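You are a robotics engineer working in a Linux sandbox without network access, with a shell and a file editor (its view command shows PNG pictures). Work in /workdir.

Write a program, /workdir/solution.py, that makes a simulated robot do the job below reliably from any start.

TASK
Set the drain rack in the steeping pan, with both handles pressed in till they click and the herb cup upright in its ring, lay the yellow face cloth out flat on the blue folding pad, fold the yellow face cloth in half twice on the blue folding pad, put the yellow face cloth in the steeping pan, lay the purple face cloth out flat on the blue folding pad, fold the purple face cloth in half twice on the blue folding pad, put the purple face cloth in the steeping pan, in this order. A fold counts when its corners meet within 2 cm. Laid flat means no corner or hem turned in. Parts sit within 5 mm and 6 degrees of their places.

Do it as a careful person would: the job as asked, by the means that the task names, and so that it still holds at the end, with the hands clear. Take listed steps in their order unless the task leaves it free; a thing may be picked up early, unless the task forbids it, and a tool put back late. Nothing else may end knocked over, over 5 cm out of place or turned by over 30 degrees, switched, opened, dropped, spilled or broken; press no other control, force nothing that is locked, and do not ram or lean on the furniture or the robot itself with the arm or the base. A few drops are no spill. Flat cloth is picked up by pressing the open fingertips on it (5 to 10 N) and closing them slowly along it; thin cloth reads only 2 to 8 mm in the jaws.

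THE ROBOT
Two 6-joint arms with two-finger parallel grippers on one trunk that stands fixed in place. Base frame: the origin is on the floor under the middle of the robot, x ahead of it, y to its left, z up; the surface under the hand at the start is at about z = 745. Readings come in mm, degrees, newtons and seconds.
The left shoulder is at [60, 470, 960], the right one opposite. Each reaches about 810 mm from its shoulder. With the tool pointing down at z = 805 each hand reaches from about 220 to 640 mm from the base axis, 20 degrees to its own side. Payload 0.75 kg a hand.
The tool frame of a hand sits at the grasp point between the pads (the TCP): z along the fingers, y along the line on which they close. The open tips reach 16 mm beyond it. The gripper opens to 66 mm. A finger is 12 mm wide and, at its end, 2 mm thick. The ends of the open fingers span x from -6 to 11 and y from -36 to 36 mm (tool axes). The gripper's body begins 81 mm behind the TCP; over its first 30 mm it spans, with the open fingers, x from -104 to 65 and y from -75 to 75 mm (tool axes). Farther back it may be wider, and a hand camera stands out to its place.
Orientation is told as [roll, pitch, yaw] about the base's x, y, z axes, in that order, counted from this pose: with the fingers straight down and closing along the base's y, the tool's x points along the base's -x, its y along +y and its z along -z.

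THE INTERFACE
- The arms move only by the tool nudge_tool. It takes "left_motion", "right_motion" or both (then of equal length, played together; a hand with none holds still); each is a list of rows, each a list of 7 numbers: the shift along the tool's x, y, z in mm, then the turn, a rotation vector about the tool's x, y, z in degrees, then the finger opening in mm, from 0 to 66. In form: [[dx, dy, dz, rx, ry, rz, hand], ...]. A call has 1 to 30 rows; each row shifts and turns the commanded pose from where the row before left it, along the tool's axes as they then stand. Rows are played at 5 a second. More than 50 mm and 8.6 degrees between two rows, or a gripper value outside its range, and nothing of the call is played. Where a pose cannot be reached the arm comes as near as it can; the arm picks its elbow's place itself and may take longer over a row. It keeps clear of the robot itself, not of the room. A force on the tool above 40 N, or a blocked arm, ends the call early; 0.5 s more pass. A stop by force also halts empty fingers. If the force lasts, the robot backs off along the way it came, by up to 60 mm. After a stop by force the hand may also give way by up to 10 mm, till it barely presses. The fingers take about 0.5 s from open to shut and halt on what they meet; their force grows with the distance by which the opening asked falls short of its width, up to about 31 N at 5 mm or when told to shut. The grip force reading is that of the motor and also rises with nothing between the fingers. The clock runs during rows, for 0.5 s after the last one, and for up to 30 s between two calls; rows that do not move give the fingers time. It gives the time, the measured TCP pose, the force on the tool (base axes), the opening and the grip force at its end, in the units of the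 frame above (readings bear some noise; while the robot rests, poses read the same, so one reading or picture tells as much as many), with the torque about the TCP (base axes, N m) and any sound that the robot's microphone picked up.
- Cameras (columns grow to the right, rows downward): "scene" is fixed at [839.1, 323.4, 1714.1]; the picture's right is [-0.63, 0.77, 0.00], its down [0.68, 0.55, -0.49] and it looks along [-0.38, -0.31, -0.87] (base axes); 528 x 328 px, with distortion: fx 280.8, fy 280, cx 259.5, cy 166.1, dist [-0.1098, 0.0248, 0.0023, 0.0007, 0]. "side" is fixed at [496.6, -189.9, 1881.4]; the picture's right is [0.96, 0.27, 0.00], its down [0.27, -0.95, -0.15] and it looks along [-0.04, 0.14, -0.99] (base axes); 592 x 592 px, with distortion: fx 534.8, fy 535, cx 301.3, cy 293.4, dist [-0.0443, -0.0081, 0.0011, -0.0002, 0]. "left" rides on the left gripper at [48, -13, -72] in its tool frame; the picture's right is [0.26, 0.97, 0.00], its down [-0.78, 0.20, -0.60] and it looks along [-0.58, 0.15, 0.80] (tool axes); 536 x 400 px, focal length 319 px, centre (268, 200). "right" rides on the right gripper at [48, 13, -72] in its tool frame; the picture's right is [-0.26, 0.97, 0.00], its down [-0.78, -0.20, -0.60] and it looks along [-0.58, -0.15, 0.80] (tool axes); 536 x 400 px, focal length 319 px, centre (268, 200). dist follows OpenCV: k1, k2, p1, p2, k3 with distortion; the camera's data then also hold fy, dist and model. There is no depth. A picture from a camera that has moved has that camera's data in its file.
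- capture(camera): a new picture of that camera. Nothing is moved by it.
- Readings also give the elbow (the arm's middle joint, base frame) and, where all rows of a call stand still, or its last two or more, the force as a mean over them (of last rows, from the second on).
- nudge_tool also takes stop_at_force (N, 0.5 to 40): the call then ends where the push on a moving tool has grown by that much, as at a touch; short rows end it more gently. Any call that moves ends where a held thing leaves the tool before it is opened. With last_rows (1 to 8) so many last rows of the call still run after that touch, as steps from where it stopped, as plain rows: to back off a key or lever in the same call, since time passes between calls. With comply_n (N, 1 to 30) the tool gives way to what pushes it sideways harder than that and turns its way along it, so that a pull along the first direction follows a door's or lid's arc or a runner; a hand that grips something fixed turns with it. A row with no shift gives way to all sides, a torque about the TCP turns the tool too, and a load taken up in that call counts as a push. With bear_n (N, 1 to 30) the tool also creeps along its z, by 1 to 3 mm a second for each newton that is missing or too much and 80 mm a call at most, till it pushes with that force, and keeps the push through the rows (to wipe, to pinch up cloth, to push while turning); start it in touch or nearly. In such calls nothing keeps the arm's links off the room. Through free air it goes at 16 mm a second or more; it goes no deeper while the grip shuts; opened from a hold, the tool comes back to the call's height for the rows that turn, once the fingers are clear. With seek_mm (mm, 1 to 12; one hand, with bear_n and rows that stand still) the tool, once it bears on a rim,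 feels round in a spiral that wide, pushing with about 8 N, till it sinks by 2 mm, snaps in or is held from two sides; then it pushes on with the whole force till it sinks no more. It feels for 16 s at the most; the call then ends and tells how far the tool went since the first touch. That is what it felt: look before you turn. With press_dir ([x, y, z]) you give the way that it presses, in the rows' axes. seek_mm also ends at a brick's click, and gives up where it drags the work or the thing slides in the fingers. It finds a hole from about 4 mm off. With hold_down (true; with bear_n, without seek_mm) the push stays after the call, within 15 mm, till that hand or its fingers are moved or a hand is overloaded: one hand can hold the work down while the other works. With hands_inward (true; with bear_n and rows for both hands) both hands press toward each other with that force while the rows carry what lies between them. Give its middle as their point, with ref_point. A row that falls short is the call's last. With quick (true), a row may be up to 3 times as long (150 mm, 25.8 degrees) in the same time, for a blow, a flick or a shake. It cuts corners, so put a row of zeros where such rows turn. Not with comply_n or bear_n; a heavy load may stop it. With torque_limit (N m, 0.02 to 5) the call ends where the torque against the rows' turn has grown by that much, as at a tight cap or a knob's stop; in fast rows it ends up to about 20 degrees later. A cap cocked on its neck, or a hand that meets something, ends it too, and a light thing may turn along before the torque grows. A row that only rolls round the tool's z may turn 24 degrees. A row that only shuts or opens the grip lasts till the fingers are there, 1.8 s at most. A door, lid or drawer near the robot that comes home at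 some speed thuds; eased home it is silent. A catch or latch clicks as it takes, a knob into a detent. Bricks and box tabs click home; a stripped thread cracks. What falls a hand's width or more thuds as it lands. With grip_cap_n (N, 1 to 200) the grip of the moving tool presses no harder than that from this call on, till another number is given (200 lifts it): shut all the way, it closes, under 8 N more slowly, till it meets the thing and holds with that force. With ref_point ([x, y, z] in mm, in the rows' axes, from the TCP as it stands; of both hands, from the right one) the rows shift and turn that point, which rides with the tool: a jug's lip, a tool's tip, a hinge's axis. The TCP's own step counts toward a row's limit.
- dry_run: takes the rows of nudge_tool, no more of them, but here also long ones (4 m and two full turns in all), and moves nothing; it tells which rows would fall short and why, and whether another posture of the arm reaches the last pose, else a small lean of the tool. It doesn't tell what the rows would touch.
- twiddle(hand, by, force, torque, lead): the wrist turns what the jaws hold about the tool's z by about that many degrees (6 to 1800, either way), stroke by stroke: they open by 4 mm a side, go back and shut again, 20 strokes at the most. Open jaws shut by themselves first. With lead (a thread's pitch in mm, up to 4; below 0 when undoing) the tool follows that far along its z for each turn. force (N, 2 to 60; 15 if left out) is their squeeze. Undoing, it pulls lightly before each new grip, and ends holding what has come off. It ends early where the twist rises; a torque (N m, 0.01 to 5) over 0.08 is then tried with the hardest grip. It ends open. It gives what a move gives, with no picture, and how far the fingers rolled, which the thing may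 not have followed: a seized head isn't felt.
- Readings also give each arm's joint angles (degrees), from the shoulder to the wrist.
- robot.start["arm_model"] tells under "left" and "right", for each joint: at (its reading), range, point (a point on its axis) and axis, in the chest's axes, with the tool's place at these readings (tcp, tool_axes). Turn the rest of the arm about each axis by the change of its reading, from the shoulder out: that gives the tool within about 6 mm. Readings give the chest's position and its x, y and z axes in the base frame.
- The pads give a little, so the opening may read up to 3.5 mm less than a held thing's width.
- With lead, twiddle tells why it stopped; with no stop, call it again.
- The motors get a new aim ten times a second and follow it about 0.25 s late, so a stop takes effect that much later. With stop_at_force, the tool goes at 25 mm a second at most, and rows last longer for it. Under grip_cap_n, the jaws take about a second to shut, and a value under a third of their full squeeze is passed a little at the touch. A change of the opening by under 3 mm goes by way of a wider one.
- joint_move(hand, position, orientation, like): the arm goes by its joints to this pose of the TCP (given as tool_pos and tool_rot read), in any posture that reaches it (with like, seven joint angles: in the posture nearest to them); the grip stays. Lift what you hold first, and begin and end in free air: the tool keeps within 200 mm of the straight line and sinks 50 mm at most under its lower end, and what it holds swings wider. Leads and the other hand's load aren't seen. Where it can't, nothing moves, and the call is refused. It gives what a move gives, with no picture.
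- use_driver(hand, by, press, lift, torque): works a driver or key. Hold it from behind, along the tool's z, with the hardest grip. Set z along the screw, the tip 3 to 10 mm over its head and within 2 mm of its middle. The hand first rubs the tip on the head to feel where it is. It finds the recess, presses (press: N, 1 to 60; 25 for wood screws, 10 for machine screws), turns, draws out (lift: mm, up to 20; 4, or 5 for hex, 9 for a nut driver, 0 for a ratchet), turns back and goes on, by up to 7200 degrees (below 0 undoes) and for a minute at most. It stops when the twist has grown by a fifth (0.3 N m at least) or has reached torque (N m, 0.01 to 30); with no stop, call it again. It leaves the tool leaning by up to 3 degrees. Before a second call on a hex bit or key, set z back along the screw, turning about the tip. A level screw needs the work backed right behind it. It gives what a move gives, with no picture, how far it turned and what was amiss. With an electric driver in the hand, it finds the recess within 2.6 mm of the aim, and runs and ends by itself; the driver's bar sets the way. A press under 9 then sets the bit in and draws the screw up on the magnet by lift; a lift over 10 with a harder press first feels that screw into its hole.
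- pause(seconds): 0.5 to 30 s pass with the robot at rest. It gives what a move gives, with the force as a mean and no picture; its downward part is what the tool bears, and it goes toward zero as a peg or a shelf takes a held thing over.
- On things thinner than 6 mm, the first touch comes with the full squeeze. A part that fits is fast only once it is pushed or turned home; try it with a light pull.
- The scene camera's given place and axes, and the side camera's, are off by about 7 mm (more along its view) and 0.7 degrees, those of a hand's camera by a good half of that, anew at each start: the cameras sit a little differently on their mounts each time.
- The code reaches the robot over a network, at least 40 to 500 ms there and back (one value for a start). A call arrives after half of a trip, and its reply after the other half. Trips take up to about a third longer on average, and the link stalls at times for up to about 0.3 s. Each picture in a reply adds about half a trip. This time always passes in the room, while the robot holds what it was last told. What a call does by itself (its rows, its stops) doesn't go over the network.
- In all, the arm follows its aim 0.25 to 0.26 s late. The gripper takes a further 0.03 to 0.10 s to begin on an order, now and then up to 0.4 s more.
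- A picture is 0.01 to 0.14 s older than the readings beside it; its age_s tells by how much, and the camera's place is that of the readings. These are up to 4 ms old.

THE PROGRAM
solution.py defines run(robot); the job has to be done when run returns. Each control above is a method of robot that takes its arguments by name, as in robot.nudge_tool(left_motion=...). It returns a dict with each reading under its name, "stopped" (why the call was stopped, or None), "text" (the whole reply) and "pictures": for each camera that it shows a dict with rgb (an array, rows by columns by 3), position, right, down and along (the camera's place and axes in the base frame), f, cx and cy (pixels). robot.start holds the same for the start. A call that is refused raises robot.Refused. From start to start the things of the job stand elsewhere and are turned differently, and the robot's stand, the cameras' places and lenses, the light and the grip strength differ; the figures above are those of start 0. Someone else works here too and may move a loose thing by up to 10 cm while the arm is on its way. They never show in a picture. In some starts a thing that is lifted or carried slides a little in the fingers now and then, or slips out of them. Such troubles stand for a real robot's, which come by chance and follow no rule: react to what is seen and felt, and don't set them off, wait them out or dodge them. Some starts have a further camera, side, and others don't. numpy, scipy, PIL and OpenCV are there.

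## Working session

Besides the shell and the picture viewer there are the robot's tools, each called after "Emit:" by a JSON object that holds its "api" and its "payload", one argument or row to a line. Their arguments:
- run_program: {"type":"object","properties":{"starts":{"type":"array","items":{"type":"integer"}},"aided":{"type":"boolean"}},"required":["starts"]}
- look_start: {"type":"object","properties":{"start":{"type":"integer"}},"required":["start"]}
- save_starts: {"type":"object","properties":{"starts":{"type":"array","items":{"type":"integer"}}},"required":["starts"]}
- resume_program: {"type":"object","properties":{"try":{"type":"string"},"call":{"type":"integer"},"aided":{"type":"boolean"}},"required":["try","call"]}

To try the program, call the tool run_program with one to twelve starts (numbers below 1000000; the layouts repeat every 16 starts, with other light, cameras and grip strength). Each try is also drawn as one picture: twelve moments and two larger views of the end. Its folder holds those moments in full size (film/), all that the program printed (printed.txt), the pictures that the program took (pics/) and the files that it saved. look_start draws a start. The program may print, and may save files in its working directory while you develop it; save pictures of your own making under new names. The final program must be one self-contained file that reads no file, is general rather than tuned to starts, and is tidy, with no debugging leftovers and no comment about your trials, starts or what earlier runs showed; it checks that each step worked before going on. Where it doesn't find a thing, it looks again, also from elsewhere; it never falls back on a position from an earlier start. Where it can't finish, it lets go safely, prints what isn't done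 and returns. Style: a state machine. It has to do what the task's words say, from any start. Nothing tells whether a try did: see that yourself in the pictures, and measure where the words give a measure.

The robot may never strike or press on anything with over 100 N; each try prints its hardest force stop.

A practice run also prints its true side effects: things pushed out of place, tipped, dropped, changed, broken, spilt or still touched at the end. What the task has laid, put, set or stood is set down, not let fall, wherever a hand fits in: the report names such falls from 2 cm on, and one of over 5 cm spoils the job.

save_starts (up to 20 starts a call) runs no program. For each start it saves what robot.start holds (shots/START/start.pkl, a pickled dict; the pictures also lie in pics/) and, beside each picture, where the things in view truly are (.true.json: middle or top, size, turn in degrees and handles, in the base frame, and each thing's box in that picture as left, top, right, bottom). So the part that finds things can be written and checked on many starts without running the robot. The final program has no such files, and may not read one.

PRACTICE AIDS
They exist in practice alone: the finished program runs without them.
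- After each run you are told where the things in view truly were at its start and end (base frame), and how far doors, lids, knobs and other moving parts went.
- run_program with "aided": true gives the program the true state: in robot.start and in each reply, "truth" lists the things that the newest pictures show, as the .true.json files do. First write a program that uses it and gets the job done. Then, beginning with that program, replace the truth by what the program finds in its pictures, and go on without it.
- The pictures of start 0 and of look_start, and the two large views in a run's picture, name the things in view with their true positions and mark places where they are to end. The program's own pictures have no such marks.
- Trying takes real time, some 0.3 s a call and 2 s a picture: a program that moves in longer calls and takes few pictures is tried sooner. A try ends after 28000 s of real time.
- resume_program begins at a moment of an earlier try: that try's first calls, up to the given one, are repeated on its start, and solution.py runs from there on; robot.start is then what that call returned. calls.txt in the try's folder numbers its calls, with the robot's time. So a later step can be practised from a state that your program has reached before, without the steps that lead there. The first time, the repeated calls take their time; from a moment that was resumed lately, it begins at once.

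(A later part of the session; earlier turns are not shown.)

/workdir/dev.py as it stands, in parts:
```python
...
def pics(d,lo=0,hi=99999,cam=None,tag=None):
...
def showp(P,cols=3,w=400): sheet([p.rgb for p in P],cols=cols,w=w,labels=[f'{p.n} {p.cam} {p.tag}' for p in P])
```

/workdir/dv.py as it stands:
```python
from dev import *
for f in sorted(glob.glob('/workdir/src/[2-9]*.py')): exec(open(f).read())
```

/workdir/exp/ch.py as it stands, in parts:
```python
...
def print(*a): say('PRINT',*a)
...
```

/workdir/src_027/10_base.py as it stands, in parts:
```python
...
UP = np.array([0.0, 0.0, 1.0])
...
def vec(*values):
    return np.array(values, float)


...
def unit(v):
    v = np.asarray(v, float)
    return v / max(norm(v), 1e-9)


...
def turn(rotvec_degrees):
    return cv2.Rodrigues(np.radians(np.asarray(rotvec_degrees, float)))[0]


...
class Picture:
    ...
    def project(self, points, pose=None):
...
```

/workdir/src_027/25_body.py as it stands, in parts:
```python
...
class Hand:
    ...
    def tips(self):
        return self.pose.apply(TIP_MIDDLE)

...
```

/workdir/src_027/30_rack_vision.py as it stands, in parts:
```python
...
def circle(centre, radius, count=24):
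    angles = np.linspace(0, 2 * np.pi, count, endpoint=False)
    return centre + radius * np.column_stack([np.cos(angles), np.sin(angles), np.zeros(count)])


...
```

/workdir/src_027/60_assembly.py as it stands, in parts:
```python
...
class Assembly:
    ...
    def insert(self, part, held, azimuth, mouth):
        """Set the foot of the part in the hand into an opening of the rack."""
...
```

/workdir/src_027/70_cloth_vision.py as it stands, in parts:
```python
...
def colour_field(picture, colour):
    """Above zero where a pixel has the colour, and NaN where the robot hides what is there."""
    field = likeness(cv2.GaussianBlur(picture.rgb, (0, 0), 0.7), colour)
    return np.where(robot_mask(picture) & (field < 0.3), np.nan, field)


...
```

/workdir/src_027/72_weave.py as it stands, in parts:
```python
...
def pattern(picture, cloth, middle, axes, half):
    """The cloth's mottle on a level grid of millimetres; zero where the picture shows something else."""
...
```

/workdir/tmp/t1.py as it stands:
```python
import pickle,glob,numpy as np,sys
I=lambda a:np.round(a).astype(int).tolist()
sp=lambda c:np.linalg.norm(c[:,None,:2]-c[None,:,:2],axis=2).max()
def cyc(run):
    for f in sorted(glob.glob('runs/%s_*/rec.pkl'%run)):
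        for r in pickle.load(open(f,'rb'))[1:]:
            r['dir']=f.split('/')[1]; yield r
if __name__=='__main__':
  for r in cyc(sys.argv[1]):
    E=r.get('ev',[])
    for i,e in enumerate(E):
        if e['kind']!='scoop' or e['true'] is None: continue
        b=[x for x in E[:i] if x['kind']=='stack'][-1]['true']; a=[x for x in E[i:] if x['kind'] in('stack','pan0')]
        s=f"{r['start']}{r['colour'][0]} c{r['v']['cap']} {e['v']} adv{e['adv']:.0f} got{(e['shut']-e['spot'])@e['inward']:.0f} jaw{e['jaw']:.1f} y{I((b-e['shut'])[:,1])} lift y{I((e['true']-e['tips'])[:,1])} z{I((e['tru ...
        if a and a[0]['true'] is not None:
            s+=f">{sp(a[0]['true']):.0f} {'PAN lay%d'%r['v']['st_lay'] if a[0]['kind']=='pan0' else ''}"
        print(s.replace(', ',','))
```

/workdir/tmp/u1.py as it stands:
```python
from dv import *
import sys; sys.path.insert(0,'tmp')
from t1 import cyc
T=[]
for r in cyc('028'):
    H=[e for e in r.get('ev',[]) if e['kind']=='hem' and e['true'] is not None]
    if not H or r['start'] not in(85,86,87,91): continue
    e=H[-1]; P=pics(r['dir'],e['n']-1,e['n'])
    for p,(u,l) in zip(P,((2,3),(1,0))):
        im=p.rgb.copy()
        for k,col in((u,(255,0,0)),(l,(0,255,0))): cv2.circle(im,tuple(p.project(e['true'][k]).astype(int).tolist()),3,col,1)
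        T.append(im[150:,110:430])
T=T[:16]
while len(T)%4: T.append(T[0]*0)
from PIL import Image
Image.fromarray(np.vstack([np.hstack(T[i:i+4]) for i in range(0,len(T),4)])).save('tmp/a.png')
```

View /workdir/tmp/a.png

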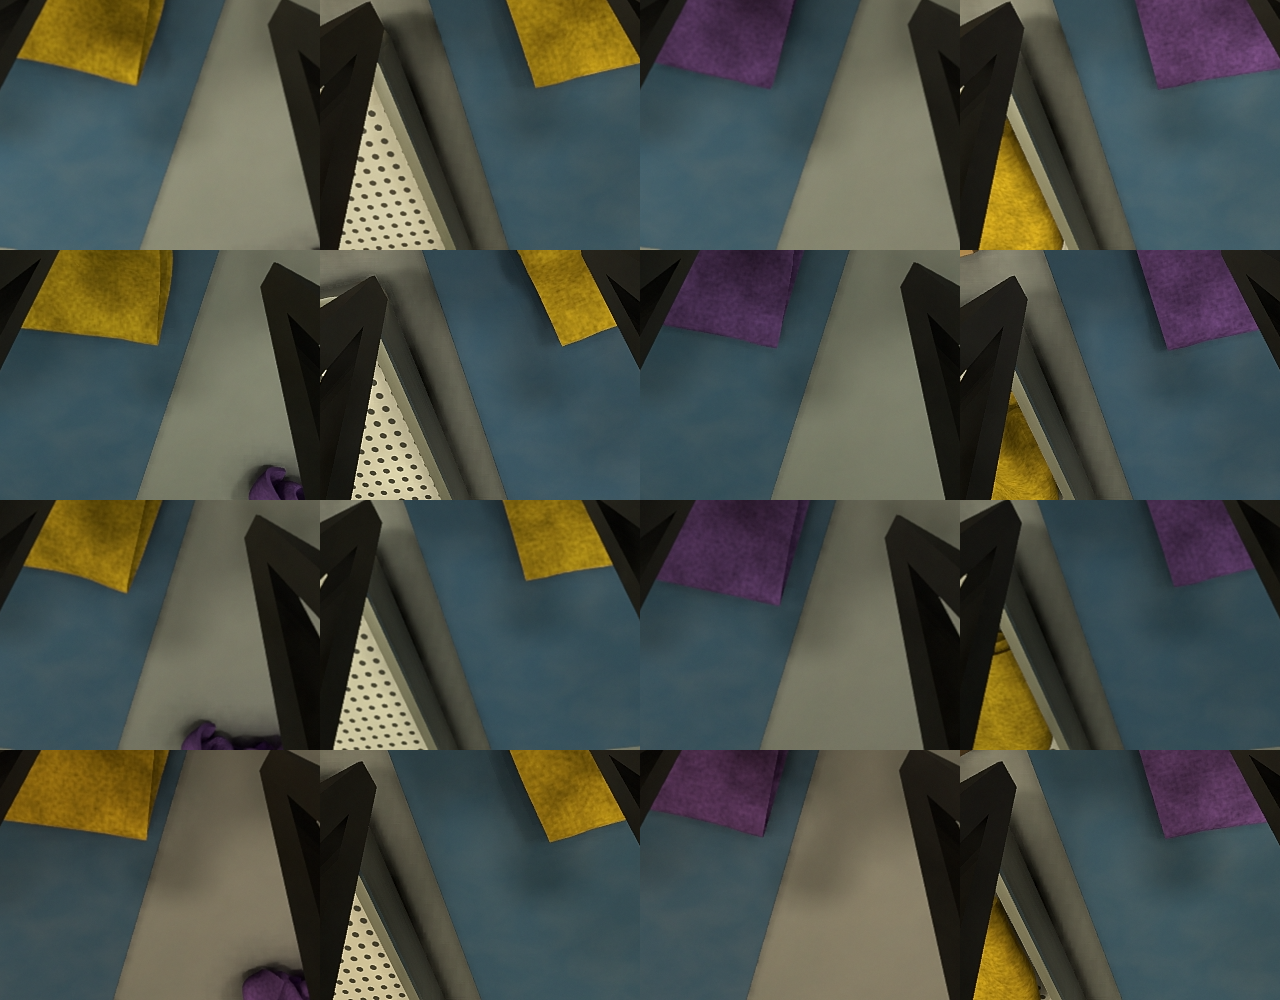

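```bash
cd /workdir && sed -i 's/im\[150:,110:430\]/im[:170,130:430]/' tmp/u1.py && timeout 100 ./py tmp/u1.py
```

```text
(no output)
```

View /workdir/tmp/a.png

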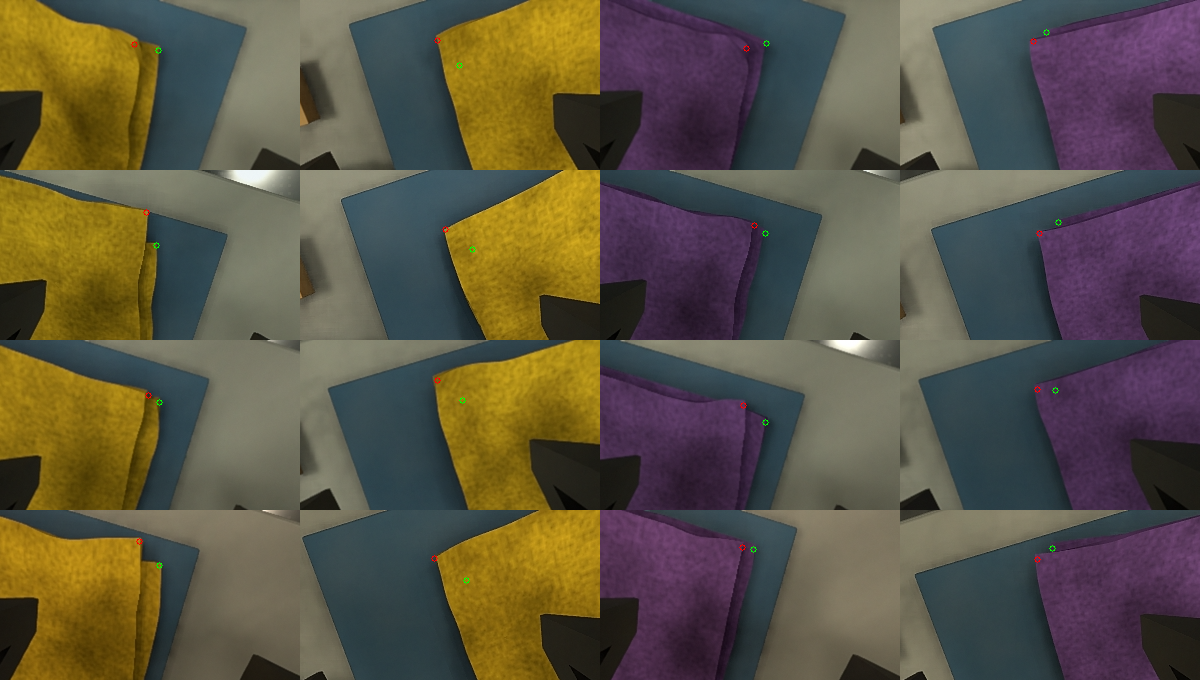

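```bash
cd /workdir && cat > tmp/u2.py <<'E'
from dv import *
import sys; sys.path.insert(0,'tmp')
from t1 import cyc
T=[];Z=[]
for r in cyc('028'):
    if r.get('fold_twice_held') is None: continue
    p,=pics(r['dir'],r['fold_twice_held_n'],r['fold_twice_held_n']); c=r['fold_twice_held'][r['ix']]-r['off']; tips=r['fold_twice_El']['tips']
    Z.append(np.r_[c[:,2]-749,(c[3]-tips)[:2],tips[2]-749])
    for dx in(4,28,52):
        for dy in(4,28,52): cv2.circle(p.rgb,tuple(p.project(c[3]+(dx,dy,0)).astype(int).tolist()),4,(255,0,0),2)
    T.append(p)
showp(T[3:11],4,330); print(np.array(Z).round().astype(int).T)
E
timeout 100 ./py tmp/u2.py
```

```text
[[   3    5    3    3    3    4    3    3    5    3    3    3    7    6    3    3    3    3    3   11    3    3    3    3    3    7]
 [  12    3   20   12   12   10   10   14   11   15   20   10   19   10   11   11   11    9   12   13    6    8   22   20   10   12]
 [  24   15   41   16   17   30   19   17   24   30   24   10   23   16   26   28   17   28   22   27   12   15   32   34   14   47]
 [  26   22   39   28   23   30   26   23   26   34   24   23   22    4   28   37   21   29   50   38   16   24   52   38   23   35]
 [ -68  -59  -19  -67  -63  -50  -57  -65  -63  -40  -63  -57  -68 -106  -63  -61  -57  -65  -40  -42  -67  -66  -55  -55  -65  -46]
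 [ -11  -14   61   -8   -1  -19   -4    4   -6   -4   -8   -9   -6  140   -5   -2  -15   -3    7   -6    2  -11   -8   -6   -3   30]
 [  31   28   34   32   31   39   25   32   28   26   39   30   27   30   40   30   24   28   35   22   31   28   34   28   29   30]]
```

View /workdir/tmp/a.png

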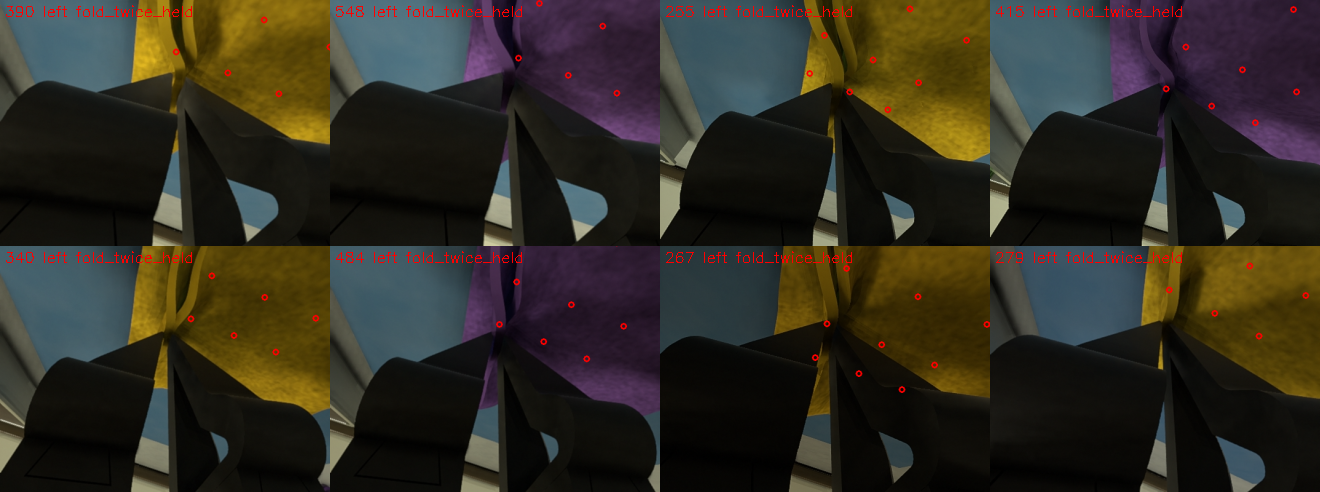

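```bash
cd /workdir && cat > tmp/u3.py <<'E'
from dv import *
import sys; sys.path.insert(0,'tmp')
from t1 import cyc
D=[]
for r in cyc('028'):
    if r.get('fold_twice_held') is None: continue
    E=r['ev']; f=E[0]; S=[e for e in E if e['kind']=='stack'][0]
    if S['true'] is None or r['fold_twice_El']['jaw']>5.5 or abs(S['true'][3,1]-r['fold_twice_El']['tips'][1])>60: continue
    p,=pics(r['dir'],r['fold_twice_held_n'],r['fold_twice_held_n']); flat=[q for q in pics(r['dir'],f['n']-5,f['n']) if q.cam=='left'][0]
    p.rgb=cv2.GaussianBlur(p.rgb,(0,0),1.2)
    D.append((r,f,S,p,flat,colour_field(p,r['colour']),colour_field(flat,r['colour'])))
for inset,half,dz,slope in(((40,42),18,-3,0),((42,48),20,-3,0),((42,48),20,-6,0),((42,48),20,-3,.2),((45,55),22,-5,.1),((38,40),14,-2,.1)):
    X=[]
    for r,f,S,p,flat,cp,cf in D:
        ax=f['axes']; inset=vec(*inset); known=pattern(flat,cf,f['est'][3]+inset@(ax*[[1],[-1]]),ax*[[1],[-1]],half+10)[10:-10,10:-10]
        tips=r['fold_twice_El']['tips']; guess=tips+vec(-62,-8,dz); mid=guess+inset@ax; best=(0,)
        for a in range(-14,15,2):
            t=np.array([ax[0],unit(ax[1]-UP*slope)])@turn(UP*a).T
            _,sc,_,at=cv2.minMaxLoc(cv2.matchTemplate(pattern(p,cp,mid,t,half+20),known,cv2.TM_CCORR_NORMED))
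            m=mid+(vec(*at)-20)@t; best=max(best,(sc,a,*(m-inset@t)[:2],*(m-inset@ax)[:2]))
        X.append([*best[:2],*(S['true'][3,:2]-best[2:4]),*(S['true'][3,:2]-best[4:6]),*(S['true'][3]-tips)[:2]])
    X=np.array(X); ok=X[:,0]>.33; print(inset,half,dz,slope,ok.sum(),len(X),'score',np.median(X[:,0]).round(2),'mean',X[ok,2:].mean(0).round(1),'sd',X[ok,2:].std(0).round(1))
print(X.round(1))
E
timeout 300 ./py tmp/u3.py
```

```text
[40. 42.] 18 -3 0 16 22 score 0.39 mean [  3.1   4.6   3.3   4.6 -64.4  -6.2] sd [6.8 4.5 7.  5.6 4.6 6. ]
[42. 48.] 20 -3 0 14 22 score 0.37 mean [  3.2   4.6   2.1   6.  -65.7  -5.6] sd [7.6 5.3 7.5 6.  2.6 5.8]
[42. 48.] 20 -6 0 19 22 score 0.4 mean [  3.    2.6   2.3   3.5 -62.7  -6.7] sd [7.5 5.1 7.6 5.5 6.  5.8]
[42. 48.] 20 -3 0.2 16 22 score 0.4 mean [  6.6   1.5   4.1   5.1 -65.   -5.8] sd [8.4 5.1 7.6 6.  4.8 5.6]
[45. 55.] 22 -5 0.1 16 22 score 0.37 mean [  4.5   2.7   3.4   4.2 -63.7  -6.7] sd [8.2 4.6 8.1 6.4 6.7 5.9]
[38. 40.] 14 -2 0.1 21 22 score 0.48 mean [  5.9   1.7   4.3   3.9 -62.6  -7.5] sd [11.9  4.4 10.   5.8  6.5  6.5]
[[  0.5   2.    6.4   6.8   7.8   5.7 -67.8 -11. ]
 [  0.7   4.    6.5  -2.2   9.4  -4.5 -61.3 -16.2]
 [  0.4   6.  -22.7  -0.8 -18.4  -4.4 -67.6  -9.2]
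 [  0.5   2.    5.9   4.8   7.3   3.6 -62.7  -2.3]
 [  0.4   2.   -0.8  -5.3   0.7  -6.3 -51.  -22.9]
 [  0.4 -14.    7.5  -2.6  -1.2   7.8 -61.2  -4.8]
 [  0.5  -8.   11.4   4.2   6.2  10.  -65.6   4.3]
 [  0.5  -2.    7.7   2.7   6.3   4.2 -64.7  -4.6]
 [  0.4  -4.   36.    1.5  33.3   4.5 -48.4 -12.1]
 [  0.5  -4.   -0.5  14.7  -3.4  17.5 -67.5   0.5]
 [  0.4 -12.   11.7  -4.7   4.3   4.3 -58.5  -7.6]
 [  0.4  10.  -22.6   0.9 -15.2  -5.  -71.1  -6.9]
 [  0.4  -6.   12.    2.9   8.    7.2 -64.6  -6.7]
 [  0.5   0.    3.3   6.    3.3   6.2 -68.7  -3.5]
 [  0.6  -4.    4.9  -0.3   2.    2.4 -61.  -14.5]
 [  0.5  -6.   10.2   2.2   6.4   6.8 -68.2  -4.4]
 [  0.4  -6.   18.9  -1.9  15.1   2.6 -52.6 -10.7]
 [  0.5   2.    6.   -1.7   7.4  -2.8 -50.5 -15.7]
 [  0.7 -12.   12.4   3.1   5.   12.1 -67.6   2.4]
 [  0.5   2.    5.4   5.4   6.9   4.3 -66.8  -9.4]
 [  0.3  -4.   -0.6  -1.2  -3.3   1.7 -63.5  -8.4]
 [  0.7  -8.    3.4  -0.4  -1.7   5.6 -66.7  -2. ]]
```

```bash
cd /workdir && cat > tmp/t6.py <<'E'
import sys; sys.path.insert(0,'tmp')
from t1 import *
X=[]
for run in sys.argv[1:]:
  for r in cyc(run):
    if 'fold_twice_El' not in r or r['ix'] is None: continue
    L=r['looks']; ix=r['ix']; o=r['off']
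    H=[l for l in L if l['state']=='EVEN_HEM' and l['true'] is not None]; C=[l for l in L if l['state']=='EVEN_CORNERS' and l['true'] is not None]
    if not C or H[-1]['quad'] is None: continue
    b=H[-1]['true'][ix]-o; c=C[0]['true'][ix]-o; P=r['fold_twice_Pl']; T=r['fold_twice_El']; q=H[-1]['quad']
    if not 3.0<T['jaw']<5.5 or sp(c)>60: continue
    e=c-T['tips']
    X.append([e[3,1],e[2,1],e[3,0]-(b[3]-P['shut'])[0],(b[3]-P['shut'])[1],(b[2]-P['shut'])[1],(b[2]-b[3])[1],(b[2]-b[3])[0],P['jaw'],(P['shut']-P['spot'])[1],(P['shut']-P['spot'])[2],(q[3]-q[2])[1],P['off'][1],P['off'][2],T['tips'][2]-749,r['v'].get('f_advance',0),r['v'].get('f_span',54),r['v'].get('f_press',5),int(run),(b[3]-P['shut'])[0],r['colour']=='purple',r['v'].get('cap',200)==12])
N='Bm Tm dx flapB flapT gapy gapx jaw shuty shutz slant offy offz z adv span press run beside purple cap'.split()
X=np.array(X,float); C=np.corrcoef(X.T); print(len(X))
for i,n in enumerate(N): print(f'{n:7s} {X[:,i].mean():6.1f} {X[:,i].std():4.1f}',*(f'{C[i,k]:5.2f}' for k in range(3)))
E
python3 tmp/t6.py 027 028
```

```text
37
Bm        -9.6  5.9  1.00  0.86 -0.49
Tm       -22.3  8.1  0.86  1.00 -0.35
dx         1.6  3.0 -0.49 -0.35  1.00
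flapB     13.9  4.4  0.37  0.38 -0.38
flapT      3.8  5.2  0.28  0.12 -0.38
gapy     -10.1  3.3 -0.06 -0.32 -0.10
gapx      -3.3  7.0  0.18 -0.07  0.09
jaw        4.1  0.4  0.10  0.06  0.13
shuty      2.3  3.3 -0.02 -0.04 -0.23
shutz     -5.0  4.0  0.02  0.18  0.35
slant    -12.7 19.4  0.36  0.16 -0.18
offy       1.5  1.7 -0.40 -0.41  0.11
offz       1.6  2.3  0.34  0.26 -0.12
z         29.4  3.5 -0.14 -0.01  0.05
adv        1.5  2.4  0.14  0.26  0.24
span      55.3  3.7 -0.05 -0.06 -0.30
press      5.3  0.7 -0.25 -0.13  0.35
run       27.6  0.5  0.33  0.44 -0.04
beside   -64.2  5.0 -0.17 -0.06 -0.29
purple     0.4  0.5  0.05 -0.04 -0.06
cap        0.3  0.5  0.51  0.45  0.03
```

```bash
cd /workdir && ls && wc -l src/*.py
```

```text
__pycache__
cl
dev.py
dv.py
ex.sh
exp
fake.py
lg
pics
py
runs
shots
solution.py
src
src_027
start0
tmp
   120 src/10_base.py
    54 src/20_kin.py
   224 src/25_body.py
   157 src/30_rack_vision.py
    75 src/35_colour.py
   106 src/40_calib.py
   171 src/45_parts.py
    46 src/50_grasp.py
   321 src/60_assembly.py
   126 src/70_cloth_vision.py
    59 src/72_weave.py
   620 src/75_cloth.py
   212 src/80_job.py
  2291 total
```

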